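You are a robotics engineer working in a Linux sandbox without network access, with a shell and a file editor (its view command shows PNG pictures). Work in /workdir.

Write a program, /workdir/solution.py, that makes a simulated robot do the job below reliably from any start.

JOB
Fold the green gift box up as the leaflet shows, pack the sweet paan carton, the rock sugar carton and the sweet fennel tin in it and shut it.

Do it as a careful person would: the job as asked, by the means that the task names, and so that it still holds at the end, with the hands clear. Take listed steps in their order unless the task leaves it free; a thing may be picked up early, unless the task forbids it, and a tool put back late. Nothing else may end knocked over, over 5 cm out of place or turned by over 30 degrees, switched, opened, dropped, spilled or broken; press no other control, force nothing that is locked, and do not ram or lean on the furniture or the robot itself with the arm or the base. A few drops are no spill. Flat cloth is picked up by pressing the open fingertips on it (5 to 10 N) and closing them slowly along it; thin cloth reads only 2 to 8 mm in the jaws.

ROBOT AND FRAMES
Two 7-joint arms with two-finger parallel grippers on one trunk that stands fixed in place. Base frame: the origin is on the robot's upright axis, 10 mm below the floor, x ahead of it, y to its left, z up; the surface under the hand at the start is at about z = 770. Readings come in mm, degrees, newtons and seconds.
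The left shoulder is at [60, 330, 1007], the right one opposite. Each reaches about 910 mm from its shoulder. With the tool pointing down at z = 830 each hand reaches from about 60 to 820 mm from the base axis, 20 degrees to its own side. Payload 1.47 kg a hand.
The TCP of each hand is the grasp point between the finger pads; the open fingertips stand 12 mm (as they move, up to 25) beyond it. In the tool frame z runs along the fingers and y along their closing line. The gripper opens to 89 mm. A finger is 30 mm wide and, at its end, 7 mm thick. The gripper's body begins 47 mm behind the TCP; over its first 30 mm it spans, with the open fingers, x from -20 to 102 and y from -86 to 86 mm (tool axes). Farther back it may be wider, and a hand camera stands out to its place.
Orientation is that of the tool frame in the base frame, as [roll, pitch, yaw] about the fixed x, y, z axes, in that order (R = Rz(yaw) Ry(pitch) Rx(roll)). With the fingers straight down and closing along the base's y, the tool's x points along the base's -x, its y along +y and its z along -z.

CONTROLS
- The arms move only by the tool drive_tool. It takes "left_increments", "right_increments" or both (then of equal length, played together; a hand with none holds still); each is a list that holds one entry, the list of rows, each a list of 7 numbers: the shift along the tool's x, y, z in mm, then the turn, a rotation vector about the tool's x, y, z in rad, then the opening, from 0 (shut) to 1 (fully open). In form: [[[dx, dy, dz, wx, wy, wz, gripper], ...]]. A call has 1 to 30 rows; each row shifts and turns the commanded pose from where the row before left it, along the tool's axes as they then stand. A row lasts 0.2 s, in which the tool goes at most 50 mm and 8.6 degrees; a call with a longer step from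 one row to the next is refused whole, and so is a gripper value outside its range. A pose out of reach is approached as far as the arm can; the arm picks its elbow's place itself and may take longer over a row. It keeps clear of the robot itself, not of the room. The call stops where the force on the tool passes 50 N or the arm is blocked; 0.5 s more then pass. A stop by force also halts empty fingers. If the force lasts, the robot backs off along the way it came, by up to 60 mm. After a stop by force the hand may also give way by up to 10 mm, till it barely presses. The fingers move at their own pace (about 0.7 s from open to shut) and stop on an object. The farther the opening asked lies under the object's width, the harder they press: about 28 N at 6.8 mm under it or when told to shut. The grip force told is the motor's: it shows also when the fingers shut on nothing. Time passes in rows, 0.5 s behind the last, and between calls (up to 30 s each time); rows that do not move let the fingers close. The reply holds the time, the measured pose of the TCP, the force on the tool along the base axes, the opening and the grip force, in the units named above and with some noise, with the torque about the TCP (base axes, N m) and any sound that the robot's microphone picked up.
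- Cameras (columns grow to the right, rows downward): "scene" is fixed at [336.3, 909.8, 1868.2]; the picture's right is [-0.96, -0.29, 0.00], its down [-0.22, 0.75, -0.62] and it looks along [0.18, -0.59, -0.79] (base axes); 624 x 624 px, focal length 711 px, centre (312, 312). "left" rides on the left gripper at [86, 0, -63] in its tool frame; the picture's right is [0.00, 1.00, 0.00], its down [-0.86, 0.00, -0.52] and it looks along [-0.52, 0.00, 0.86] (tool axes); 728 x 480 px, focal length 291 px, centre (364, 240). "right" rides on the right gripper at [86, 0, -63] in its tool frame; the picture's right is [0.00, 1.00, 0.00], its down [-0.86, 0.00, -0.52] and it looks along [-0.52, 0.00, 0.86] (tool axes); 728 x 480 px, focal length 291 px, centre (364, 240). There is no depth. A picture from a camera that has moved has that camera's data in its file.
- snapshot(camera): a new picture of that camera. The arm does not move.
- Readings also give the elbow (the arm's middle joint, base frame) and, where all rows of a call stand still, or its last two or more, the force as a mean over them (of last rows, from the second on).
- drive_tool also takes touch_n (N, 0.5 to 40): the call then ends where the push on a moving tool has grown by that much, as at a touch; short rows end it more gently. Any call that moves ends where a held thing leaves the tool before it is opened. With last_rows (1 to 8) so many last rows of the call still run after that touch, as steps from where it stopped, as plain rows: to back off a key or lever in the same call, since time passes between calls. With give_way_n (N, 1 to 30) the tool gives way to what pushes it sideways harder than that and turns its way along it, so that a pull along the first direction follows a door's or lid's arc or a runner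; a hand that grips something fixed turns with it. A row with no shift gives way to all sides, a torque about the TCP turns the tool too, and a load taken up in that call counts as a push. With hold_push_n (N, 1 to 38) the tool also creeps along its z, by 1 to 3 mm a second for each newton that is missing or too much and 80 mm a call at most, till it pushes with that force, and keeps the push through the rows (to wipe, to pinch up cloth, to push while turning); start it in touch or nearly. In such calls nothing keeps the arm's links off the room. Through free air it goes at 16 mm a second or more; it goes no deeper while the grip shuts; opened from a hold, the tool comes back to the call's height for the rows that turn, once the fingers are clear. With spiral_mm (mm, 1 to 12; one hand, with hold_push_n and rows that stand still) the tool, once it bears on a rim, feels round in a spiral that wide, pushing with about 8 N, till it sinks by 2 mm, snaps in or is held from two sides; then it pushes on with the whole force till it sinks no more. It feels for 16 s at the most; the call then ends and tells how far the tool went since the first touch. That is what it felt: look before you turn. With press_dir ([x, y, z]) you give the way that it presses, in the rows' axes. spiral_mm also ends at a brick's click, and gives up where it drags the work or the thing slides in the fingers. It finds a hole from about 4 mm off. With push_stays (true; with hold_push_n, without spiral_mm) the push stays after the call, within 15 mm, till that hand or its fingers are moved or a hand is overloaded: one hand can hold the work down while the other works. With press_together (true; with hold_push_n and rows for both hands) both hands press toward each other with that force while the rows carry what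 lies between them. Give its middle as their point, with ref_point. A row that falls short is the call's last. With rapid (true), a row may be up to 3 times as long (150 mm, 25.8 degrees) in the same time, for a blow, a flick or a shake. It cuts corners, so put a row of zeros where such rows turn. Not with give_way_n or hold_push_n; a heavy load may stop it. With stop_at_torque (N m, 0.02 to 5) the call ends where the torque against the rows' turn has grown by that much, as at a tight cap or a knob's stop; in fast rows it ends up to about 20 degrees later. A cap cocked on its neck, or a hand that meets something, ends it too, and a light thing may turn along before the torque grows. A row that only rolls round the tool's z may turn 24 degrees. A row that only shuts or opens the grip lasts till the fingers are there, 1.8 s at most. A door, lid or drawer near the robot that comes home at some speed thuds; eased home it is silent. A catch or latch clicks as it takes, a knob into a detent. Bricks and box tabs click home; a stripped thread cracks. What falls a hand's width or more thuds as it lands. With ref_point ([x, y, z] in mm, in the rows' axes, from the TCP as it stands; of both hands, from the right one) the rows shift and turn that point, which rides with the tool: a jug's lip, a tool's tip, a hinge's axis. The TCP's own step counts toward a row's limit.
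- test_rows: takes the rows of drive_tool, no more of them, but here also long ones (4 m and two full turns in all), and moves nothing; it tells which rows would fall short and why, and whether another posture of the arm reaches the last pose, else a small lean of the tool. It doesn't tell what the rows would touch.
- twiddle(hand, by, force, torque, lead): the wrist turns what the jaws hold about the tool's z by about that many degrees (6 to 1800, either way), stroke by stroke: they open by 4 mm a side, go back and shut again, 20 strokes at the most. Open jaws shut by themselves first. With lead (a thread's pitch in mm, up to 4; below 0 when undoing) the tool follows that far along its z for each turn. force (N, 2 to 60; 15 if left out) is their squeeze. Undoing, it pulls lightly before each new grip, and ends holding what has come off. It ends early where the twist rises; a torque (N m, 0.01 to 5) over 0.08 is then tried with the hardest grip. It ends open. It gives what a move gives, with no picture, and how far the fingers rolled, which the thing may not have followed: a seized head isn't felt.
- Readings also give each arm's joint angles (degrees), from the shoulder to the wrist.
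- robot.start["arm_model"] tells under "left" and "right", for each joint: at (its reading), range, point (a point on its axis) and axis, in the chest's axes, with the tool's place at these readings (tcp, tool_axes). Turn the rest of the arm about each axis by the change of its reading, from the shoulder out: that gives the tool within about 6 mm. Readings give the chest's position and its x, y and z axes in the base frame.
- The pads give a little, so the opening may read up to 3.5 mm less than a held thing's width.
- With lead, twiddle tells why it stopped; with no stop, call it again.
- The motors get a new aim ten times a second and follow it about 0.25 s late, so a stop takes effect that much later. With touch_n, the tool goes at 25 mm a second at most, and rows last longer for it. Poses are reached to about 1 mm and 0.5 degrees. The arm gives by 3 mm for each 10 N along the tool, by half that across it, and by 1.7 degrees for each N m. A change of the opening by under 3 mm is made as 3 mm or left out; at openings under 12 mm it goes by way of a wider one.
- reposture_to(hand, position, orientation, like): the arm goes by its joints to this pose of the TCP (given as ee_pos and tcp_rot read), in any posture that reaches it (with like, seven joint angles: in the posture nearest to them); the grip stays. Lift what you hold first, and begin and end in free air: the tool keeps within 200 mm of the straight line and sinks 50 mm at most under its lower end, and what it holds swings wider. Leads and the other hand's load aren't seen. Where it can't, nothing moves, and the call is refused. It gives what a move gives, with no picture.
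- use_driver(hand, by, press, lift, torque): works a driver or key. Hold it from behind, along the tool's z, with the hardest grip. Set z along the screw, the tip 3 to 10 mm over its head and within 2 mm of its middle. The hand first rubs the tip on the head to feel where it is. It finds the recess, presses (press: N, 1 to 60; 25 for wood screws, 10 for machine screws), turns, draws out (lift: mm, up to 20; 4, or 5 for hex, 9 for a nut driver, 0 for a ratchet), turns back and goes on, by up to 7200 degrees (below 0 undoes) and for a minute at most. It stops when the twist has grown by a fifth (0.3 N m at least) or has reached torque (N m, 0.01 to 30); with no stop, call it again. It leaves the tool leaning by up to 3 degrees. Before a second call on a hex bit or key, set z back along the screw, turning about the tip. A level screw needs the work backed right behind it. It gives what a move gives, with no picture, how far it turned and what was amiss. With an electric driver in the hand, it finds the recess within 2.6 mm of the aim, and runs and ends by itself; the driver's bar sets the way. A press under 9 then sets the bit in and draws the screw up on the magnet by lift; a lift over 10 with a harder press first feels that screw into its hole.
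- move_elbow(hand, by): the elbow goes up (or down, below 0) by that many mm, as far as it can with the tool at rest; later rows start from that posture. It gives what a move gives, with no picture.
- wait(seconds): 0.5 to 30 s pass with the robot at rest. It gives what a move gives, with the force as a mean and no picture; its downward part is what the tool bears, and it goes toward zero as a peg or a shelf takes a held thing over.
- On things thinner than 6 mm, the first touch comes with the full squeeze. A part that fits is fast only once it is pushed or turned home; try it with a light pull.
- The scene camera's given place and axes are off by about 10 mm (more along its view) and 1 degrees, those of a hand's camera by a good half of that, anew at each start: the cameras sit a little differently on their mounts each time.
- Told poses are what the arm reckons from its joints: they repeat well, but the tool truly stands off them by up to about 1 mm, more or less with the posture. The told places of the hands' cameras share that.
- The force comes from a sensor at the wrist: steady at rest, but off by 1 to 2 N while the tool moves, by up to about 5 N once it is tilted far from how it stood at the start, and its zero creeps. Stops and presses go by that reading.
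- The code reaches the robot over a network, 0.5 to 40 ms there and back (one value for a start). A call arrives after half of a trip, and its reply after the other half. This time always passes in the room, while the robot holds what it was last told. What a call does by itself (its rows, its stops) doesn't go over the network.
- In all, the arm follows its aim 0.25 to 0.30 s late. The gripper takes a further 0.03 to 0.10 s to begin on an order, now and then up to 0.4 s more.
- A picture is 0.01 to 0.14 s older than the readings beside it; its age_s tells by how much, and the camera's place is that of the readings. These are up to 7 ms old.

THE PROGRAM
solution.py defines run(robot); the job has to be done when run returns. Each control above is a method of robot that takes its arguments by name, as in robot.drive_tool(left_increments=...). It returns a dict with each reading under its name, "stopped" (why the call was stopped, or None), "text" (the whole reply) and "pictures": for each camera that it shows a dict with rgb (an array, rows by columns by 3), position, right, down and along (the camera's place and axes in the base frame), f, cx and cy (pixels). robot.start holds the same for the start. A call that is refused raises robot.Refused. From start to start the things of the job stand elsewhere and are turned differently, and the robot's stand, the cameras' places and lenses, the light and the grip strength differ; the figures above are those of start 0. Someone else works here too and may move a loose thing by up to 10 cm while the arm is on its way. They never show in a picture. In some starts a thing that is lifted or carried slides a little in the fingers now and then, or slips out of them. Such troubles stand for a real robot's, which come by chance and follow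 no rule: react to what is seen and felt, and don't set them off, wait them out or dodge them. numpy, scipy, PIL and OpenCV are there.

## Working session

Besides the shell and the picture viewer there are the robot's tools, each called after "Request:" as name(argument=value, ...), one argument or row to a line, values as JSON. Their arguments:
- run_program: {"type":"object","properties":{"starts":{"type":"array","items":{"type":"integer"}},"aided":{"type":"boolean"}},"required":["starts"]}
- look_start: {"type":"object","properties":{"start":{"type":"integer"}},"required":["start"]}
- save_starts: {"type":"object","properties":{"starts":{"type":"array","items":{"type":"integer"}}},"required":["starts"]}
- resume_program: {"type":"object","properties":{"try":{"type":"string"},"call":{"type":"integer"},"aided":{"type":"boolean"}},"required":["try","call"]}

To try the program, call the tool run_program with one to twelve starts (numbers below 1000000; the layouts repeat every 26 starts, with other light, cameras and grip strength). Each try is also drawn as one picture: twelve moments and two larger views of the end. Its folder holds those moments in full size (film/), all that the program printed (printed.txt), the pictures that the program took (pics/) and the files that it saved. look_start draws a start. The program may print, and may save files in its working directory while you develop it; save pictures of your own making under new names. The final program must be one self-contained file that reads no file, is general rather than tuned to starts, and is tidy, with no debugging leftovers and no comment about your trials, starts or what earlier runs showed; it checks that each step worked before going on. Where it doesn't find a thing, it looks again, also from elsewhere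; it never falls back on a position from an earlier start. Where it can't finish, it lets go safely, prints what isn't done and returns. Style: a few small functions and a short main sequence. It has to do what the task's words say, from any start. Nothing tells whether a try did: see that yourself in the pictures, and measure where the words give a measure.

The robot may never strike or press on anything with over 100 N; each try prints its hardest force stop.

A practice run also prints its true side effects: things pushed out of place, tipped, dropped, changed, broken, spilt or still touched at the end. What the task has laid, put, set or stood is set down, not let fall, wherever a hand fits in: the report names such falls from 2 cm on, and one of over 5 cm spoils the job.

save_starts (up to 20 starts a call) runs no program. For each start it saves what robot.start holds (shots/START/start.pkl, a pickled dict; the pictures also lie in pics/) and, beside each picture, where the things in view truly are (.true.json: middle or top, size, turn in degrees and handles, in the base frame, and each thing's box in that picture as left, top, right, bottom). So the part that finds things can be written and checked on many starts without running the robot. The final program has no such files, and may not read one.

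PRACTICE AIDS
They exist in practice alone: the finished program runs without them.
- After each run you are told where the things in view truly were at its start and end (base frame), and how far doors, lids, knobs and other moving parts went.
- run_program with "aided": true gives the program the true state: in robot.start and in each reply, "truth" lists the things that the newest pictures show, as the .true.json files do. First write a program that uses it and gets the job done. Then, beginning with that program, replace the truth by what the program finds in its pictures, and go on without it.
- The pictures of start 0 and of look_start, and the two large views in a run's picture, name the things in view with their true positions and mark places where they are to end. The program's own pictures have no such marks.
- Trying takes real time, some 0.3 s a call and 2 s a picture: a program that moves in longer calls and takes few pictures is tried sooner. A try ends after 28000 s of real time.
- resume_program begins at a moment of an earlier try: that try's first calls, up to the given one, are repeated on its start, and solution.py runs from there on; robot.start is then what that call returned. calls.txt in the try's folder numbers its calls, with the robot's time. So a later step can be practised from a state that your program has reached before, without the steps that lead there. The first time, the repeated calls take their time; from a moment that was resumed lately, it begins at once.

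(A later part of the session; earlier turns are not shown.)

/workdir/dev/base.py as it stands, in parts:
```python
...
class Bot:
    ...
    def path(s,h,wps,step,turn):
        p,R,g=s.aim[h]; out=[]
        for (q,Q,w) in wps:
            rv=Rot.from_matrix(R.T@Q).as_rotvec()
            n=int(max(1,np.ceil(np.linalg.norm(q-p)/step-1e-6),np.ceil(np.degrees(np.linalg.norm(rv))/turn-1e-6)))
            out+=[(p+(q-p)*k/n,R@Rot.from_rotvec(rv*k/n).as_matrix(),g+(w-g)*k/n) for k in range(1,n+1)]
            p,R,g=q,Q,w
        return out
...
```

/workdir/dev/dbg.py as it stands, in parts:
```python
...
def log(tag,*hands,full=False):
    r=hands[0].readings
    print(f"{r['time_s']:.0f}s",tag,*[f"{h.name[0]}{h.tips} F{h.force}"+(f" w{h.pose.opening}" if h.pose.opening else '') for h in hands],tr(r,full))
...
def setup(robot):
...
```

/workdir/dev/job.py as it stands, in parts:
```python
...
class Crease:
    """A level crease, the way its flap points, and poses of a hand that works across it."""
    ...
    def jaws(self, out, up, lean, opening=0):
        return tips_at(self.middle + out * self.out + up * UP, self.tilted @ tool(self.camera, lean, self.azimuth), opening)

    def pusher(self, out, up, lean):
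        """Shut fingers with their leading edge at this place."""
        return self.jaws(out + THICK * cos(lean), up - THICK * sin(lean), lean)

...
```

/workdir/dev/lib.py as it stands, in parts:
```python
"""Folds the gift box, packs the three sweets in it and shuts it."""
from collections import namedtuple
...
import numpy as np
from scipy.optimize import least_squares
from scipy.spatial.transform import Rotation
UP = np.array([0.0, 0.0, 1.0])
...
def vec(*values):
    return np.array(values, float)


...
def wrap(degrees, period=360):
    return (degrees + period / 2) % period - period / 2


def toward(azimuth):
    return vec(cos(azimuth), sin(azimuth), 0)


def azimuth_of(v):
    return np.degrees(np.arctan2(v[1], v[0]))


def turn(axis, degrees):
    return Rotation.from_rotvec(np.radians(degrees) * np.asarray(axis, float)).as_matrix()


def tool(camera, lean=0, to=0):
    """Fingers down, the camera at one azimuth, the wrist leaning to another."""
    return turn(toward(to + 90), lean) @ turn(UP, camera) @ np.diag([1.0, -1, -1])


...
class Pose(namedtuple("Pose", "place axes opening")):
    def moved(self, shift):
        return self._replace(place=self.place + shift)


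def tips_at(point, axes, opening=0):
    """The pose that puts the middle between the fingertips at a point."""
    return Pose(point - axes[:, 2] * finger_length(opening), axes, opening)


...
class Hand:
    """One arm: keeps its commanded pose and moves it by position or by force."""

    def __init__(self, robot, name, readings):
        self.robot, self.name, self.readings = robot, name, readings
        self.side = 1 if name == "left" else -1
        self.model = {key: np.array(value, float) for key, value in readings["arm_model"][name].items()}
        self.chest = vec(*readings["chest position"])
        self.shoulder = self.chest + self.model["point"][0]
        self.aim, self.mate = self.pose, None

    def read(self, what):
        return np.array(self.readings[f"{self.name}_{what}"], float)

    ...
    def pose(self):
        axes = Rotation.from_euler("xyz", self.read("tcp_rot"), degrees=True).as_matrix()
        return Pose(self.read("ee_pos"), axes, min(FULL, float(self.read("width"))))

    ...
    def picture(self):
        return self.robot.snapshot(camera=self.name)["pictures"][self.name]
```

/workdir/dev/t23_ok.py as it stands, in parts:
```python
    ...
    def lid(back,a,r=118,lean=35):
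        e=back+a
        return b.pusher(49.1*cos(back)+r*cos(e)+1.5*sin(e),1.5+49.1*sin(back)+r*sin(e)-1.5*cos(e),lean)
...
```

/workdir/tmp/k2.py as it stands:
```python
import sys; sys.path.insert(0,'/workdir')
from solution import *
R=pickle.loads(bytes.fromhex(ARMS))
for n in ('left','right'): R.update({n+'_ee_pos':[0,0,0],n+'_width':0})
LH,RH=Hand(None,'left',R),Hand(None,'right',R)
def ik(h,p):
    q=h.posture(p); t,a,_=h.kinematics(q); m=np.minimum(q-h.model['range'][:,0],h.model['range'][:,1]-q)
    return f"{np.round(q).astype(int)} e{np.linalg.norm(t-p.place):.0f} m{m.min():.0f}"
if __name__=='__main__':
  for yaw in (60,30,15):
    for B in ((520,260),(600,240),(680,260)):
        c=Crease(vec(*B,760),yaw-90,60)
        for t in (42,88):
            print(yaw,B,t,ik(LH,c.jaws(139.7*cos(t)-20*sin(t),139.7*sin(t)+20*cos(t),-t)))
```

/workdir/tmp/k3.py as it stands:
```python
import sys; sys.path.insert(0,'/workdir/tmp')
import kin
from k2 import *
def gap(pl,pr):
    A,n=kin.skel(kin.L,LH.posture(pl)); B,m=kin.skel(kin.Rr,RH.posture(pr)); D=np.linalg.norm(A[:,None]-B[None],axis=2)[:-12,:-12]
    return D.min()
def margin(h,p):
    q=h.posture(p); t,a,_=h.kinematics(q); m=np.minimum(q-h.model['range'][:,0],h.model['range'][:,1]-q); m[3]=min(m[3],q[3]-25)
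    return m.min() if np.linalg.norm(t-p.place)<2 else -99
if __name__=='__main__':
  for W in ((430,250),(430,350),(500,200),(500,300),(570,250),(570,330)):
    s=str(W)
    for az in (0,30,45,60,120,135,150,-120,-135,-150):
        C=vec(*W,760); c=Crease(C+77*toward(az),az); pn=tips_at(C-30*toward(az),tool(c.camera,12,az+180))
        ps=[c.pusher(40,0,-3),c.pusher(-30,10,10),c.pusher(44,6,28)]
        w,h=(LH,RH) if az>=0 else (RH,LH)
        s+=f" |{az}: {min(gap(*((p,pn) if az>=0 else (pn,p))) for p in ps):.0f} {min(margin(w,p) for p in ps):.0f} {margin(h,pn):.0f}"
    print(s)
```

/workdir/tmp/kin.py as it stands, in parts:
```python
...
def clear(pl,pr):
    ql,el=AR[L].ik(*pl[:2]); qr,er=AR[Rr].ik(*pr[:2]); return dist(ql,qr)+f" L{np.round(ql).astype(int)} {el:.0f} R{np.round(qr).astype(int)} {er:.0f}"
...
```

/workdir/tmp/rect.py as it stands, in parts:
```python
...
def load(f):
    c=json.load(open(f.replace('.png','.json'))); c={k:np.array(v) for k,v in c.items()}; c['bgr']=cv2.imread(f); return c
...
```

```bash
cd /workdir && cat > dev/eye.py <<'EOF'

# ---------------------------------------------------------------- seeing

CELL = 4.0
PLAN = np.stack(np.meshgrid(np.arange(-200, 1200, CELL), np.arange(-600, 950, CELL)), -1)
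Colour = namedtuple("Colour", "hue spread saturation")
GREEN, TAN = Colour(142, 42, 0.18), Colour(28, 32, 0.08)


def at_height(points, z):
    points = np.asarray(points, float)
    return np.concatenate([points, np.full_like(points[..., :1], z)], -1)


def sample(image, pixels):
    return map_coordinates(image.astype(np.float32), [pixels[..., 1], pixels[..., 0]], order=1)


def painted(polygons, shape):
    image = np.zeros(shape[:2], np.uint8)
    for polygon in polygons:
        cv2.fillPoly(image, [np.round(polygon).astype(np.int32)], 1)
    return image


def grown(mask, by):
    return cv2.dilate(mask.astype(np.uint8), np.ones((2 * by + 1, 2 * by + 1), np.uint8))


class View:
    """A picture from a hand's camera."""

    def __init__(self, hand, picture=None):
        picture = picture or hand.robot.snapshot(camera=hand.name)["pictures"][hand.name]
        self.hand, self.place = hand, vec(*picture["position"])
        self.axes = np.array([picture[key] for key in ("right", "down", "along")], float).T
        self.focal, self.middle = picture["f"], vec(picture["cx"], picture["cy"]) - 0.5
        rgb = cv2.GaussianBlur(np.asarray(picture["rgb"], np.float32) / 255, (0, 0), 0.8)
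        white = np.median(rgb[rgb.min(2) >= np.percentile(rgb.min(2), 80)], 0)
        self.hsv = cv2.cvtColor(rgb / white, cv2.COLOR_RGB2HSV)
        down, right = (np.indices(rgb.shape[:2]) - self.middle[::-1, None, None]) / self.focal
        self.clear = (down < 0.12) | (abs(right) > hand.pose.opening / 200 + down - 0.03)
        keep(self, picture)  #D

    def project(self, points):
        mount = self.hand.mount
        local = ((points - self.place) @ self.axes - mount[:3]) @ turn(mount[3:], 1)
        return self.focal * local[..., :2] / np.maximum(local[..., 2:], 20) + self.middle

    def mask(self, colour):
        hue, saturation, value = self.hsv.transpose(2, 0, 1)
        return (abs(wrap(hue - colour.hue)) < colour.spread) & (saturation > colour.saturation) & (value > 0.08)

    def patterned(self):
        shade = np.log(self.hsv[..., 2] + 0.2)
        return cv2.blur(np.hypot(*np.gradient(shade)), (5, 5)) > 0.017

    def plan(self, mask, z):
        """A mask as seen from straight above: 1 where it is set, -1 where not, 0 where unseen."""
        return sample((2.0 * mask - 1) * self.clear, self.project(at_height(PLAN, z)))


class Thing:
    """Something of known shape and colour, placed by matching its outline to pictures."""

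    def __init__(self, name, colour):
        self.name, self.colour = name, colour
        self.state = {"x": 0.0, "y": 0.0, "z": 0.0, "yaw": 0.0}

    @property
    def centre(self):
        return vec(*(self.state[key] for key in "xyz"))

    @property
    def yaw(self):
        return self.state["yaw"]

    def point(self, x, y, z=0):
        return self.centre + turn(UP, self.yaw) @ vec(x, y, z)

    def mask(self, view):
        return view.mask(self.colour)

    def search(self, views):
        """Takes the best matching place on the whole table; gives the match, 1 at best."""
        self.state.update(x=0, y=0, yaw=0)
        faces = self.faces(self.centre + 1000 * UP)
        plan = np.clip(sum(view.plan(self.mask(view), faces[0][0, 2]) for view in views), -1, 1)
        half = int(max(np.hypot(*face[:, :2].T).max() for face in faces) / CELL) + 5
        matches = []
        for yaw in range(0, 360, 6):
            shape = painted([(face @ turn(UP, -yaw))[:, :2] / CELL + half for face in faces], (2 * half + 1,) * 2)
            rim = grown(shape, 4) - grown(shape, 1)
            template = (0.6 * shape / shape.sum() - 0.4 * rim / rim.sum()).astype(np.float32)
            _, match, _, (column, line) = cv2.minMaxLoc(cv2.matchTemplate(plan, template, cv2.TM_CCORR))
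            matches.append((match, *PLAN[line + half, column + half], yaw))
        match, x, y, yaw = max(matches)
        self.state.update(x=x, y=y, yaw=yaw)
        return match

    def edge_pixels(self, view):
        """Points along all edges of all faces in a picture, and the normals there."""
        faces = self.faces(view.place)
        first = view.project(np.vstack(faces))
        span = view.project(np.vstack([np.roll(face, 1, 0) for face in faces])) - first
        normals = span[:, ::-1] * [1, -1] / (np.hypot(*span.T)[:, None] + 1e-9)
        pixels = first[:, None] + np.linspace(0.1, 0.9, 9)[:, None] * span[:, None]
        return pixels.reshape(-1, 2), normals.repeat(9, 0)

    def silhouette(self, view):
        return painted([view.project(face) for face in self.faces(view.place)], view.clear.shape)

    def sightings(self, view, reach):
        """Where the picture shows the outline, within so many pixels of where it is expected."""
        pixels, normals = self.edge_pixels(view)
        shape = 1 - grown(1 - grown(self.silhouette(view), 2), 2)
        outward = sample(shape, pixels - 3 * normals) - sample(shape, pixels + 3 * normals)
        normals = normals * np.sign(outward)[:, None]
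        lines = pixels[:, None] + np.arange(0.5 - reach, reach)[:, None] * normals[:, None]
        inside = sample(self.mask(view), lines)
        expected = (abs(outward) > 0.9) & (sample(view.clear, lines).min(1) > 0.9)
        seen = expected & (inside[:, 0] > 0.5) & (inside[:, -1] < 0.5)
        found = pixels + (inside.sum(1) - reach)[:, None] * normals
        return seen, found[seen], normals[seen], expected.sum()

    def fit(self, views, slack, hands=()):
        """Adjusts the values named in slack, and these hands' camera mounts; gives the share of outline seen."""
        before = np.r_[[self.state[key] for key in slack], [v for hand in hands for v in hand.mount], 0]
        spread = np.r_[list(slack.values()), [5, 5, 5, 0.6, 0.6, 0.6] * len(hands), 0.5]

        def misses(change):
            values = before + change * spread
            self.state.update(zip(slack, values))
            for hand, mount in zip(hands, values[len(slack):-1].reshape(-1, 6)):
                hand.mount = mount
            gaps = np.concatenate([((self.edge_pixels(view)[0][seen] - found) * normals).sum(1) + values[-1]
                                   for view, (seen, found, normals, _) in zip(views, sighted)])
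            return np.r_[0.5 * gaps / (1 + (6 * gaps / reach) ** 2) ** 0.3, change]

        change = np.zeros(len(before))
        for reach in (16, 10, 6, 4):
            sighted = [self.sightings(view, reach) for view in views]
            change = least_squares(misses, change, max_nfev=5).x
            misses(change)
        self.bleed = change[-1] * 0.5; self.rms = np.std(misses(change)) * 2  #D
        return sum(s[0].sum() for s in sighted) / max(20, sum(s[3] for s in sighted))


class Block(Thing):
    """An upright prism: a carton, the tin or the board."""

    def __init__(self, name, colour, outline, height):
        super().__init__(name, colour)
        self.outline, self.height = outline, height

    def faces(self, eye):
        top = np.array([self.point(x, y, self.height) for x, y in self.outline])
        foot = top - self.height * UP
        return [top] + [np.array([top[i - 1], top[i], foot[i], foot[i - 1]]) for i in range(len(top))]


class Board(Block):
    def mask(self, view):
        return view.mask(self.colour) & ~view.patterned() | (view.hsv[..., 1] > 0.3) & ~view.mask(GREEN)


def mirrored(*half):
    return [*half, *[(-x, y) for x, y in half[::-1]]]


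def panels():
    """The blank: each panel's parent, the way it points, its crease's distance from the middle, its outline."""
    table = {
        "base": (None, 0, 0, mirrored((81.5, -71.5), (81.5, 71.5))),
        "front": ("base", -90, 71.5, mirrored((81.5, -71.5), (81.5, -120.6))),
        "top": ("front", -90, 120.6, mirrored((81.5, -120.6), (81.5, -127.3))),
        "inner": ("top", -90, 127.3, mirrored((78, -127.3), (78, -173.5), (60, -173.5), (60, -176.5),
                                              (28, -176.5), (28, -173.5))),
        "back": ("base", 90, 71.5, mirrored((81.5, 71.5), (81.5, 120.6))),
        "lid": ("back", 90, 120.6, mirrored((77, 120.6), (77, 253.7))),
        "flap": ("lid", 90, 253.7, mirrored((71, 253.7), (60, 293.7))),
    }
    for name, sign in (("right", 1), ("left", -1)):
        side, azimuth = f"{name} side", 90 - 90 * sign
        for panel, *hinge, outline in (
                (side, "base", azimuth, 81.5, [(81.5, -68.2), (130.5, -68.2), (130.5, 68.2), (81.5, 68.2)]),
                (f"{name} back ear", side, 90, 68.2, [(84, 68.2), (129, 68.2), (129, 105), (119, 124), (84, 124)]),
                (f"{name} front ear", side, -90, 68.2, [(84, -68.2), (129, -68.2), (129, -108), (119, -127), (84, -127)]),
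                (f"{name} wing", "lid", azimuth, 77, [(77, 127), (105, 146), (117, 172), (117, 231), (77, 248)])):
            table[panel] = (*hinge, [(sign * x, y) for x, y in outline])
    return table


class Box(Thing):
    """The gift box. Its frame: the base's middle on the table, y toward the lid."""

    PANELS = panels()

    def __init__(self):
        super().__init__("gift box", GREEN)
        self.state.update(dict.fromkeys(self.PANELS, 0.0))
        self.on_its_back = False

    def faces(self, eye):
        frames = {}
        for name, (parent, azimuth, distance, _) in self.PANELS.items():
            axes, shift = frames.get(parent, (np.eye(3), np.zeros(3)))
            bend, pivot = turn(toward(azimuth - 90), self.state[name]), distance * toward(azimuth)
            frames[name] = axes @ bend, shift + axes @ (pivot - bend @ pivot)
        flat_axes, flat_shift = frames["back" if self.on_its_back else "base"]
        to_world, faces = turn(UP, self.yaw) @ flat_axes.T, []
        for name, (axes, shift) in frames.items():
            face = (at_height(self.PANELS[name][3], 0) @ axes.T + shift - flat_shift) @ to_world.T
            face, normal = face + self.centre + 1.5 * UP, to_world @ axes[:, 2]
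            faces.append(face + 1.5 * np.sign((eye - face[0]) @ normal) * normal)
        return faces


def near_edge(views, z):
    """Where the patterned cloth ends toward the robot: the line's normal and distance."""
    zone = (PLAN[..., 0] < 650) & (abs(PLAN[..., 1] - 200) < 400)
    cloth = sum(view.plan(view.patterned() | view.mask(GREEN), z) for view in views)[zone]
    lines = [(toward(azimuth), distance) for azimuth in range(-20, 21, 2) for distance in range(150, 560, 5)]
    return max(lines, key=lambda line: cloth[PLAN[zone] @ line[0][:2] > line[1]].sum())
EOF
sed -i 's/^from scipy.optimize import least_squares/from scipy.ndimage import map_coordinates\nfrom scipy.optimize import least_squares/; s/self.aim, self.mate = self.pose, None/self.aim, self.mate, self.mount = self.pose, None, np.zeros(6)/' dev/lib.py
cat >> dev/dbg.py <<'EOF'
def keep(view,picture): pass
EOF
cat > tmp/v1.py <<'EOF'
import sys,json,time; sys.path.insert(0,'/workdir')
src=''.join(open(f'/workdir/dev/{n}.py').read() for n in ('lib','arms','dbg','eye')); exec(src)
class Rb: pass
def start(s):
    r=Rb(); r.start=pickle.load(open(f'shots/{s}/start.pkl','rb')); hs=setup(r)
    T={}
    for c in ('scene','left','right'): T.update({t['name']:t for t in json.load(open(f'shots/{s}/pics/000_{c}.true.json'))['things']})
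    return r,hs,[View(h,r.start['pictures'][h.name]) for h in hs],T
def draw(im,v,th,col=(255,255,0),k=1):
    for f in th.faces(v.place): cv2.polylines(im,[np.round(((v.project(f)+.5)*k-.5)*16).astype(np.int32)],True,col,1,cv2.LINE_AA,4)
if __name__=='__main__':
  ims=[]
  for s in range(26):
    r,hs,vs,T=start(s); t=T['green gift box']; t0=time.time()
    b=Box(); b.state['z']=765; m=b.search(vs); sh=b.fit(vs,dict(x=30,y=30,z=10,yaw=10),hs)
    bd=Board('b',TAN,mirrored((100,-80),(100,80)),8); bd.state['z']=b.state['z']; mb=bd.search(vs); tb=T.get('sweets board')
    n,d=near_edge(vs,b.state['z'])
    print(s,f'{m:.2f} {sh:.2f} bl{b.bleed:.1f} rms{b.rms:.2f}',b.centre+1.5*UP-t['centre'],f"{wrap(b.yaw-t['yaw']):.1f}",hs[0].mount,f'bd {mb:.2f}',tb and (bd.centre[:2]-tb['centre'][:2],wrap(bd.yaw-tb['yaw'],180)).__repr__()[7:],round(azimuth_of(n)),d,f'{time.time()-t0:.0f}s')
    im=np.ascontiguousarray(r.start['pictures']['left']['rgb']); draw(im,vs[0],b); draw(im,vs[0],bd)
    p=vs[0].project(np.array([n*d+b.state['z']*UP+k*np.cross(UP,n) for k in (-200,600)])).astype(int); cv2.line(im,tuple(p[0]),tuple(p[1]),(0,255,255),2)
    ims.append(cv2.resize(im[:330,:,::-1],None,fx=.42,fy=.42,interpolation=cv2.INTER_AREA))
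  ims+=[ims[0]*0]*4
  cv2.imwrite('tmp/m.jpg',np.vstack([np.hstack(ims[i:i+5]) for i in range(0,30,5)]))
EOF
python3 tmp/v1.py
```

```text
0 0.65 1.00 bl0.0 rms0.58 [-3.6 -1.   2. ] 0.4 [-0.1  0.6 -3.9 -0.2  0.2  0.4] bd 0.48 [-5., -6.]), 1.0) -4 300 2s
1 0.75 0.68 bl-0.1 rms0.57 [-8.2 -5.2 -0.2] -0.0 [ 0.7 -1.2  0.4  0.3 -0.2  0.2] bd 0.26 [-43.,  12.]), -57.0) 2 375 2s
2 0.78 0.99 bl0.2 rms0.49 [ 3.1  0.3 -0. ] -0.8 [ 1.  -0.2 -1.9 -0.1 -0.1  0.2] bd 0.46 [ 8., 11.]), 8.0) 0 315 2s
3 0.72 0.99 bl0.4 rms0.54 [-4.6 -2.9  4.2] -1.2 [-2.2  2.3 -3.4 -0.3 -0.2 -0. ] bd 0.32 None -2 300 2s
4 0.60 0.99 bl-0.2 rms0.42 [-2.5  0.3 -0.5] -0.4 [-0.2  1.4  0.8 -0.1 -0.2  0.3] bd 0.35 [-1., -4.]), -3.0) -2 320 2s
5 0.84 0.98 bl0.1 rms0.51 [-4.8  3.8 -9.3] 0.1 [ 0.5 -0.3 -1.1  0.3 -0.2 -0.1] bd 0.31 [5., 9.]), -16.0) -4 360 2s
6 0.57 1.00 bl0.3 rms0.58 [ 0.3 -0.2  5.7] 0.4 [ 0.7  5.7 -0.5 -0.4 -0.   0.2] bd 0.39 [ 13., -14.]), 8.0) -2 405 2s
7 0.77 1.00 bl0.3 rms0.54 [-0.9  0.8  4.8] 0.2 [ 1.  -1.5  1.7 -0.3  0.2 -0.3] bd 0.43 [  7., -12.]), -6.0) -10 170 2s
8 0.68 1.00 bl0.3 rms0.51 [0.2 1.4 6.4] -0.0 [ 1.3 -0.4 -6.1  0.  -0.2 -0.2] bd 0.47 [8., 4.]), 0.0) -6 305 2s
9 0.77 1.00 bl0.3 rms0.52 [ 3.8 -2.2  1.5] -0.7 [ 1.3  0.4 -5.1 -0.1  0.1  0.2] bd 0.43 [ 8., -4.]), 17.0) -2 380 2s
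10 0.68 0.99 bl0.1 rms0.52 [ 0.8 -0.4 -2.2] 0.6 [ 3.9 -0.1  2.6 -0.1  0.4 -0.3] bd 0.33 [6., 1.]), 5.0) 2 405 2s
11 0.52 0.97 bl-0.4 rms0.46 [-0.1  0.4 -5.3] 0.3 [-0.7 -0.8 -2.9 -0.   0.2  0.1] bd 0.50 [-5., -3.]), 2.0) -2 290 2s
12 0.81 1.00 bl0.2 rms0.52 [-0.1 -0.4 -0.7] -0.2 [-3.   0.6 -4.1 -0.1 -0.3 -0.1] bd 0.50 [ 0., -9.]), -8.0) 2 345 2s
13 0.79 0.99 bl0.2 rms0.47 [ 2.  -2.6 -4.2] 0.1 [-0.3 -0.5 -2.3  0.2 -0.1  0.2] bd 0.55 [3., 1.]), 9.0) 4 295 2s
14 0.61 1.00 bl0.1 rms0.48 [-8.8  1.4  3.5] -0.2 [ 1.8  0.8  3.6  0.  -0.1  0.2] bd 0.28 [0., 7.]), 4.0) 4 365 2s
15 0.86 0.99 bl0.1 rms0.54 [0.2 0.6 1. ] -0.2 [-0.9  4.5 -4.2 -0.3 -0.2 -0.2] bd 0.41 [  0., -16.]), -1.0) 2 340 2s
16 0.76 0.97 bl0.2 rms0.57 [-4.5  8.8  3.6] 0.0 [-1.9  0.6 -1.3  0.   0.   0.1] bd 0.41 [-12.,   2.]), -3.0) -12 190 2s
17 0.67 0.96 bl0.0 rms0.64 [-4.6 -2.  -3.5] -0.2 [ 0.5  2.1 -7.7 -0.1 -0.2  0.5] bd 0.43 [-14., -38.]), -4.0) -2 300 2s
18 0.73 0.95 bl-0.2 rms0.62 [3.6 1.7 3.8] -0.4 [-0.6  3.2  3.8 -0.5  0.1 -0.1] bd 0.37 [13.,  6.]), -1.0) -20 165 2s
19 0.75 1.00 bl0.2 rms0.58 [-2.5  1.2  1.1] 0.3 [ 1.8 -3.9  2.3  0.5 -0.1 -0.1] bd 0.43 [-2.,  2.]), -5.0) 0 355 2s
20 0.63 0.99 bl-0.0 rms0.49 [-12.3  -0.9  -4.2] 0.8 [-2.8  1.2 -0.9  0.  -0.3  0.3] bd 0.27 [-24., -11.]), -75.0) 6 380 2s
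21 0.82 0.97 bl0.1 rms0.58 [-5.4  1.   1.9] 0.0 [ 2.6  3.5 -6.7 -0.1  0.3  0.1] bd 0.45 [7., 1.]), -81.0) 16 250 2s
22 0.64 0.97 bl0.0 rms0.52 [-10.4  -4.5   6.3] 0.0 [-1.9 -0.5 -0.7  0.2 -0.  -0.1] bd 0.38 [-13., -12.]), 5.0) 2 355 2s
23 0.80 0.99 bl0.2 rms0.56 [-4.   0.7  1.4] -0.4 [ 1.3  1.7  1.7 -0.   0.3  0.2] bd 0.38 [0., 1.]), 0.0) 2 375 2s
24 0.71 1.00 bl0.3 rms0.50 [-3.2  2.6  3.4] -0.8 [-1.2 -2.4 -4.2  0.2 -0.2 -0.1] bd 0.38 [-15.,   0.]), 1.0) 6 360 2s
25 0.73 1.00 bl0.3 rms0.52 [-4.3 -3.5  3.8] -0.3 [-1.1 -3.6  1.5  0.5 -0.3 -0. ] bd 0.34 [ 4., -6.]), 0.0) 6 365 2s
```

View /workdir/tmp/m.jpg

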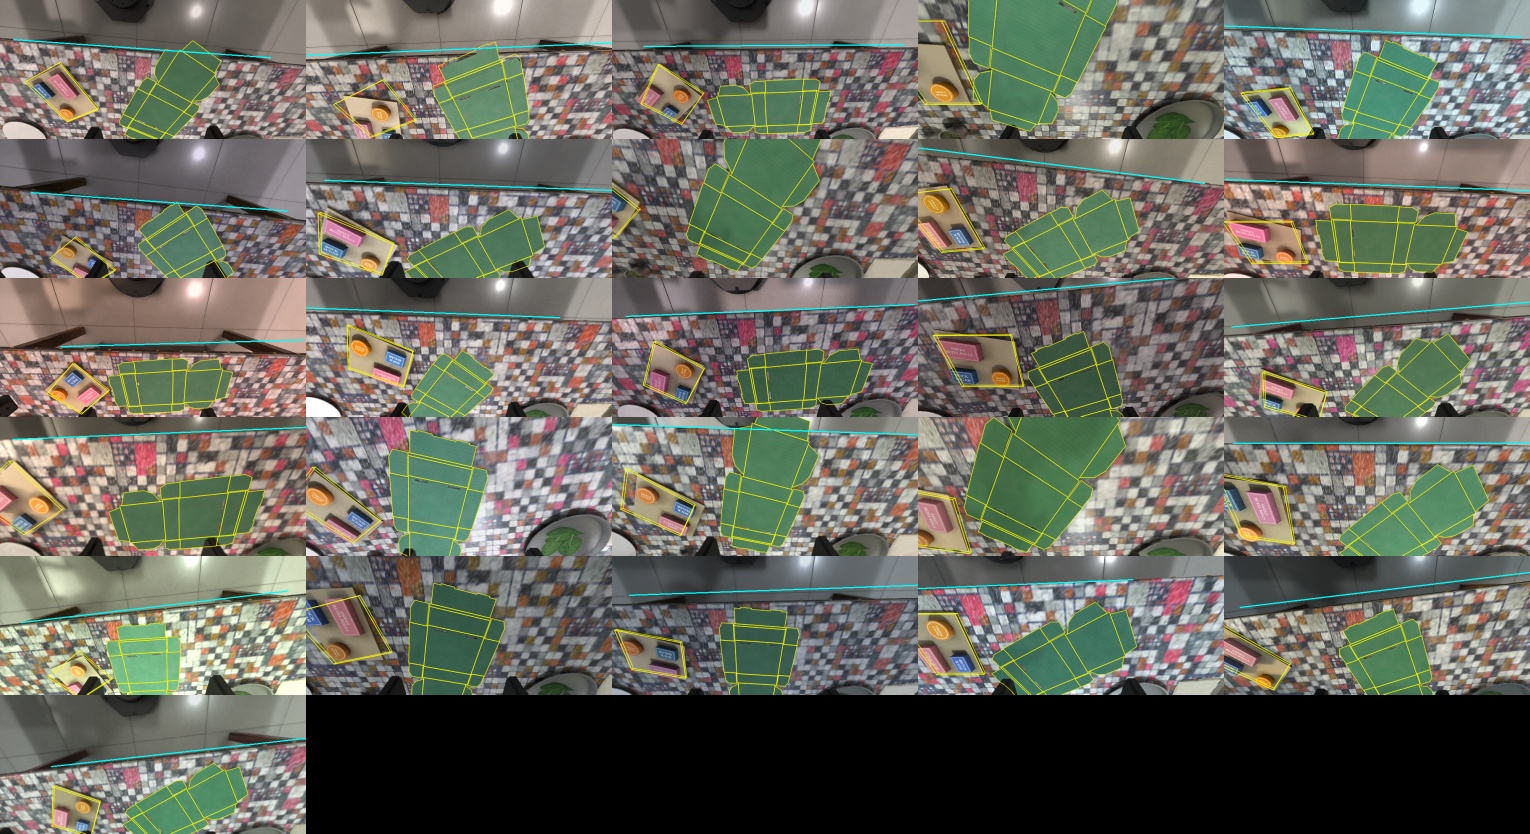

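```bash
cd /workdir && cat > tmp/v2.py <<'EOF'
exec(open('tmp/v1.py').read().split("if __name__")[0])
rows=[]
for s,k in ((1,0),(22,1),(20,1),(24,0)):
    r,hs,vs,T=start(s); v=vs[k]; im=r.start['pictures'][hs[k].name]['rgb']
    g=np.hypot(*np.gradient(np.log(v.hsv[...,2]+.2)))
    m=np.stack([v.mask(TAN),v.mask(GREEN),v.clear*.4],-1)*255
    rows.append(np.hstack([im,np.repeat(np.clip(g*2550,0,255)[...,None],3,2),m]).astype(np.uint8)[:350])
cv2.imwrite('tmp/m.jpg',cv2.resize(np.vstack(rows)[...,::-1],None,fx=.65,fy=.65,interpolation=cv2.INTER_AREA))
EOF
python3 tmp/v2.py
```

```text
(no output)
```

View /workdir/tmp/m.jpg

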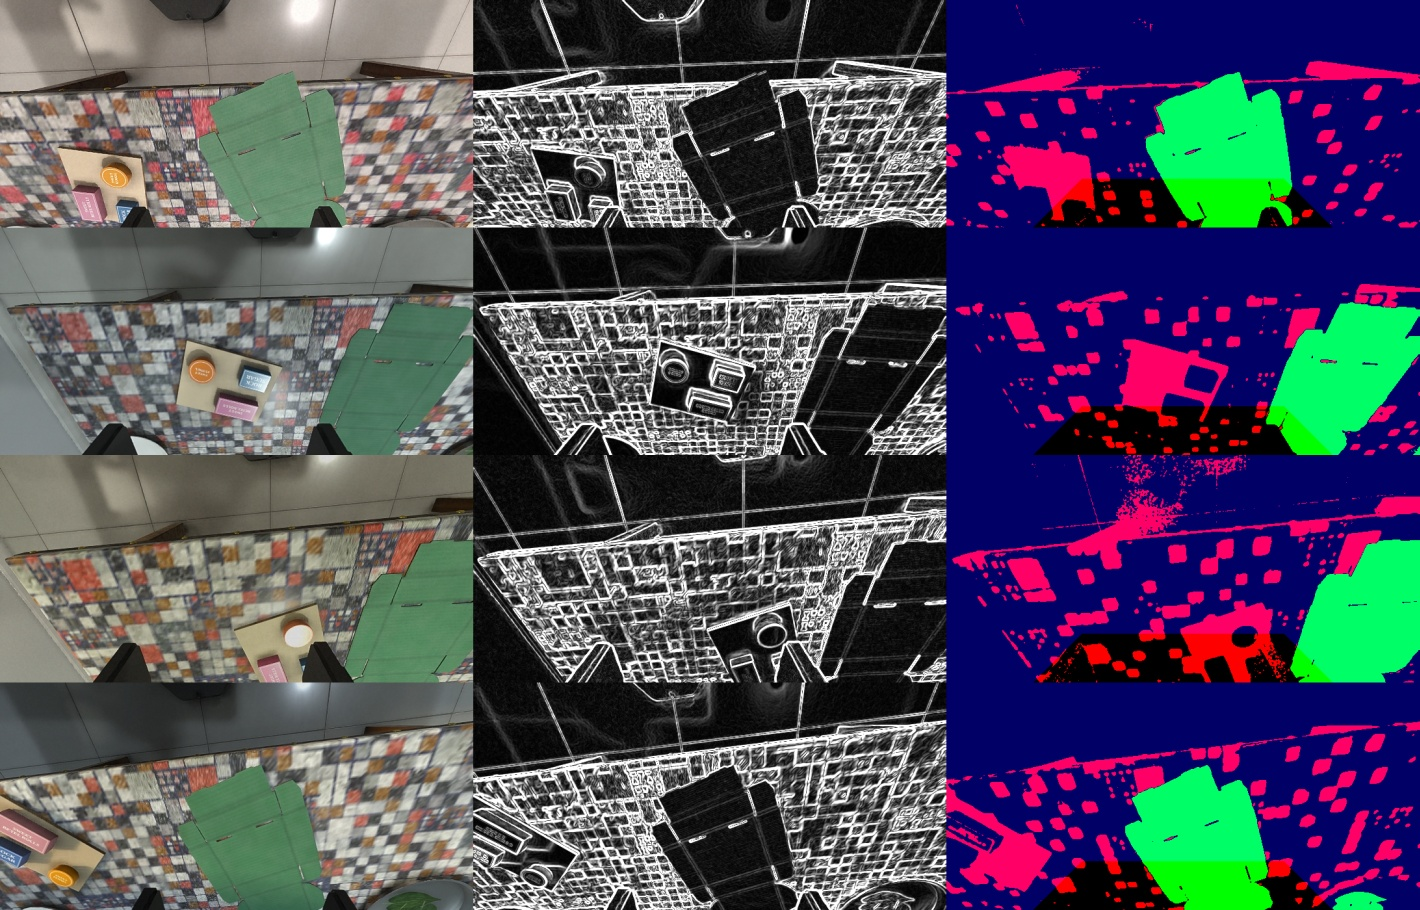

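```bash
cd /workdir && python3 - <<'EOF'
s=open('dev/eye.py').read()
s=s.replace('''        return cv2.blur(np.hypot(*np.gradient(shade)), (5, 5)) > 0.017''','''        return cv2.medianBlur((np.hypot(*np.gradient(shade)) > 0.025).astype(np.uint8), 21) > 0''')
s=s.replace('''        return view.mask(self.colour) & ~view.patterned() | (view.hsv[..., 1] > 0.3) & ~view.mask(GREEN)''','''        return view.mask(TAN) | view.mask(PINK) | view.mask(BLUE)''')
s=s.replace('''GREEN, TAN = Colour(142, 42, 0.18), Colour(28, 32, 0.08)''','''GREEN, TAN = Colour(142, 42, 0.18), Colour(28, 32, 0.08)
PINK, BLUE, ORANGE = Colour(338, 26, 0.16), Colour(214, 22, 0.3), Colour(31, 16, 0.42)''')
open('dev/eye.py','w').write(s)
EOF
cat > tmp/v3.py <<'EOF'
exec(open('tmp/v1.py').read().split("if __name__")[0])
ims=[]
for s in range(26):
    r,hs,vs,T=start(s); t=T['green gift box']; t0=time.time()
    b=Box(); b.state.update(x=t['centre'][0],y=t['centre'][1],z=t['centre'][2]-1.5,yaw=t['yaw']); sh=b.fit(vs,{},hs)
    bd=Board('b',TAN,mirrored((100,-80),(100,80)),8); bd.state['z']=b.state['z']; mb=bd.search(vs); sb=bd.fit(vs,dict(x=30,y=30,yaw=10)); tb=T.get('sweets board')
    n,d=near_edge(vs,b.state['z'])
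    o=f"{s} {sh:.2f} bd {mb:.2f} {sb:.2f} "+(f"{np.linalg.norm(bd.centre[:2]-tb['centre'][:2]):.0f} {wrap(bd.yaw-tb['yaw'],180):.0f}" if tb else '')+f" e{round(azimuth_of(n))} {d}"
    for it in (Block('sweet paan carton',PINK,mirrored((45,-23),(45,23)),21),Block('rock sugar carton',BLUE,mirrored((29,-21),(29,21)),20),Block('sweet fennel tin',ORANGE,[27*toward(a)[:2] for a in range(0,360,30)],20)):
        it.state['z']=b.state['z']+8; m=it.search(vs); q=it.fit(vs,dict(x=20,y=20,yaw=10)); ti=T.get(it.name)
        o+=f" | {m:.2f} {q:.2f} "+(f"{np.linalg.norm(it.centre[:2]-ti['centre'][:2]):.0f} {wrap(it.yaw-ti['yaw'],30):.0f}" if ti else '')
    print(o)
    im=np.ascontiguousarray(r.start['pictures']['right']['rgb']); draw(im,vs[1],b); draw(im,vs[1],bd)
    p=vs[1].project(np.array([n*d+b.state['z']*UP+k*np.cross(UP,n) for k in (-200,600)])).astype(int); cv2.line(im,tuple(p[0]),tuple(p[1]),(0,255,255),2)
    if s in (1,10,14,20,21,22,24,17): ims.append(cv2.resize(im[:330,:,::-1],None,fx=.5,fy=.5,interpolation=cv2.INTER_AREA))
cv2.imwrite('tmp/m.jpg',np.vstack([np.hstack(ims[i:i+4]) for i in range(0,8,4)]))
EOF
python3 tmp/v3.py
```

```text
0 1.00 bd 0.87 0.79 5 -2 e-4 305 | 0.88 0.98 4 -1 | 0.73 0.91 6 -0 | 0.83 0.91 5 6
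1 0.98 bd 0.53 0.81 2 -0 e2 380 | 0.56 0.93 2 2 | 0.26 0.00 317 3 | 0.40 0.57 1 -12
2 0.99 bd 0.81 0.68 3 0 e2 325 | 0.94 0.96 5 1 | 0.75 0.93 5 0 | 0.73 0.69 3 11
3 0.99 bd 0.64 0.50  e-2 310 | 0.45 0.69 4 -0 | 0.27 0.06 24 3 | 0.90 1.00 2 9
4 1.00 bd 0.65 0.56 2 0 e-2 325 | 0.75 0.85 6 -3 | 0.79 0.93 5 -3 | 0.85 1.00 7 -9
5 0.98 bd 0.48 0.37 43 -7 e-4 370 | 0.22 0.00 509 -4 | 0.24 0.00 437 -4 | 0.75 0.74 3 10
6 1.00 bd 0.63 0.68 1 -0 e-2 405 | 0.59 0.84 1 -1 | 0.86 0.96 3 -2 | 0.72 0.97 5 5
7 1.00 bd 0.76 0.78 2 -0 e-8 265 | 0.77 0.69 2 -1 | 0.70 0.90 2 -1 | 0.73 0.69 1 14
8 1.00 bd 0.77 0.83 2 -1 e-6 305 | 0.80 0.73 2 0 | 0.39 0.67 1 3 | 0.89 1.00 1 -12
9 1.00 bd 0.72 0.64 3 1 e-2 380 | 0.91 0.99 3 0 | 0.80 0.92 4 2 | 0.62 0.82 1 -9
10 0.99 bd 0.62 0.72 4 -0 e0 415 | 0.60 0.21 684 -1 | 0.70 0.91 4 -0 | 0.95 0.99 4 -10
11 0.94 bd 0.82 0.88 3 -1 e-2 295 | 0.73 0.87 2 -0 | 0.76 0.92 1 -2 | 0.92 1.00 3 -12
12 1.00 bd 0.82 0.73 4 -2 e2 345 | 0.93 0.99 5 -0 | 0.86 1.00 7 -1 | 0.58 0.63 3 -7
13 0.97 bd 0.78 0.76 2 0 e4 300 | 0.93 0.93 2 0 | 0.71 0.82 2 3 | 0.91 0.93 2 -8
14 1.00 bd 0.59 0.20 45 74 e2 385 | 0.90 0.83 9 -0 | 0.88 0.94 11 -1 | 0.21 0.00 734 -2
15 0.99 bd 0.76 0.80 4 -1 e2 345 | 0.78 0.98 4 -1 | 0.74 0.84 3 -1 | 0.65 0.67 2 -8
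16 0.97 bd 0.64 0.66 3 0 e-6 300 | 0.57 0.72 3 -2 | 0.26 0.54 1 -2 | 0.79 0.65 1 -15
17 0.97 bd 0.68 0.62 3 -0 e-2 305 | 0.91 0.93 8 -0 | 0.36 0.67 2 -2 | 0.77 0.66 3 6
18 0.95 bd 0.66 0.61 0 0 e14 395 | 0.49 0.44 365 -14 | 0.64 0.80 2 2 | 0.62 0.78 1 -14
19 1.00 bd 0.79 0.74 3 -1 e0 360 | 0.66 0.67 2 -7 | 0.60 0.50 2 2 | 0.58 0.54 10 -10
20 0.98 bd 0.43 0.47 47 -32 e6 390 | 0.26 0.00 370 -3 | 0.25 0.00 440 -3 | 0.44 0.75 1 12
21 0.98 bd 0.64 0.50 7 6 e-4 300 | 0.93 0.75 1 -0 | 0.61 0.97 2 1 | 0.74 0.77 2 7
22 0.97 bd 0.75 0.71 5 -0 e2 385 | 0.86 0.92 6 1 | 0.41 0.62 4 1 | 0.93 0.99 5 14
23 0.99 bd 0.71 0.86 1 0 e2 380 | 0.66 0.70 3 1 | 0.39 0.66 2 2 | 0.87 0.86 1 14
24 1.00 bd 0.69 0.65 5 -1 e6 375 | 0.83 0.90 6 -2 | 0.70 0.75 2 4 | 0.88 1.00 3 10
25 1.00 bd 0.59 0.88 2 -1 e6 370 | 0.84 0.85 4 -1 | 0.22 0.00 456 -6 | 0.50 0.64 2 -15
```

View /workdir/tmp/m.jpg

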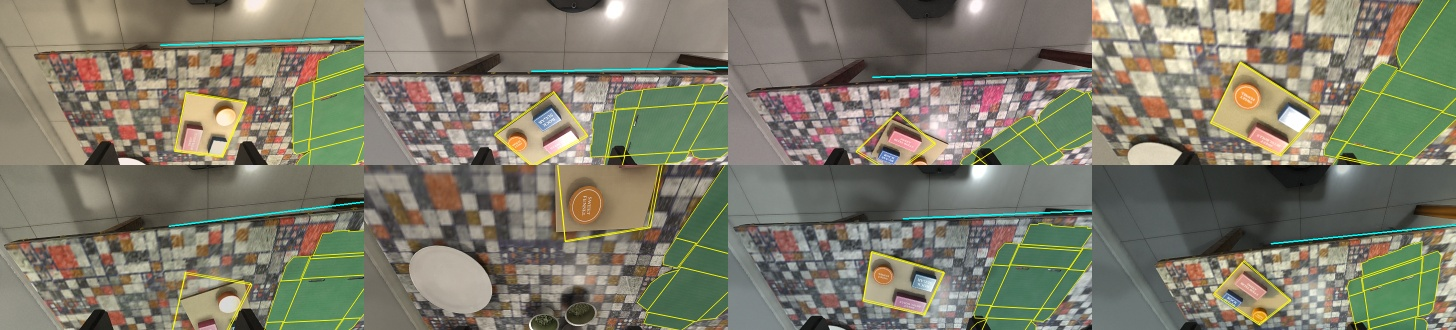

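```bash
cd /workdir && ./mk t23_ok && cat > tmp/k5.py <<'EOF'
from k3 import *
for az,Cs in ((-20,((450,250),)),(-10,((470,250),(510,300))),(0,((470,200),(510,300))),(20,((490,200),)),(45,((490,200),(500,300))),(80,((490,200),)),(130,((540,200),)),(160,((600,170),(590,280))),(175,((620,170),(620,280)))):
  for C in Cs:
    C=vec(*C,760); c=Crease(C+81.5*toward(az),az,az-90); al=toward(az+90)
    ps=[c.pusher(49,0,-3),c.pusher(-36,15,28),c.pusher(53,6,28)]+[c.jaws(o,15,7).moved(e*b*al) for e in (1,-1) for o,b in ((35,118),(-24,86))]
    s=f'{az} {C[:2]} m{min(margin(LH,p) for p in ps):.0f}'
    for d in (-150,-125,-100,-75):
        pn=tips_at(C-45*toward(az),tool(az-90,30,d))
        s+=f" |{d}: {min(gap(p,pn) for p in ps):.0f} {margin(RH,pn):.0f}"
    print(s)
EOF
cd tmp && python3 k5.py
```

```text
-20 [450. 250.] m44 |-150: 150 -37 |-125: 128 -11 |-100: 98 45 |-75: 58 46
-10 [470. 250.] m33 |-150: 168 -25 |-125: 144 6 |-100: 113 57 |-75: 78 57
-10 [510. 300.] m-2 |-150: 72 -12 |-125: 110 13 |-100: 110 45 |-75: 78 41
0 [470. 200.] m31 |-150: 181 -22 |-125: 163 25 |-100: 134 72 |-75: 97 76
0 [510. 300.] m-2 |-150: 93 -3 |-125: 133 23 |-100: 126 57 |-75: 97 44
20 [490. 200.] m36 |-150: 201 1 |-125: 191 65 |-100: 169 73 |-75: 134 75
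45 [490. 200.] m45 |-150: 220 26 |-125: 222 65 |-100: 202 72 |-75: 172 76
45 [500. 300.] m49 |-150: 211 39 |-125: 212 70 |-100: 200 64 |-75: 172 52
80 [490. 200.] m26 |-150: 184 66 |-125: 212 67 |-100: 231 74 |-75: 212 73
130 [540. 200.] m19 |-150: 107 71 |-125: 150 72 |-100: 184 64 |-75: 212 49
160 [600. 170.] m20 |-150: 48 58 |-125: 85 57 |-100: 117 46 |-75: 159 19
160 [590. 280.] m30 |-150: 48 25 |-125: 97 27 |-100: 139 2 |-75: 159 -99
175 [620. 170.] m-25 |-150: 13 49 |-125: 48 47 |-100: 81 34 |-75: 122 -99
175 [620. 280.] m19 |-150: 12 -99 |-125: 61 -99 |-100: 101 -99 |-75: 118 -99
```

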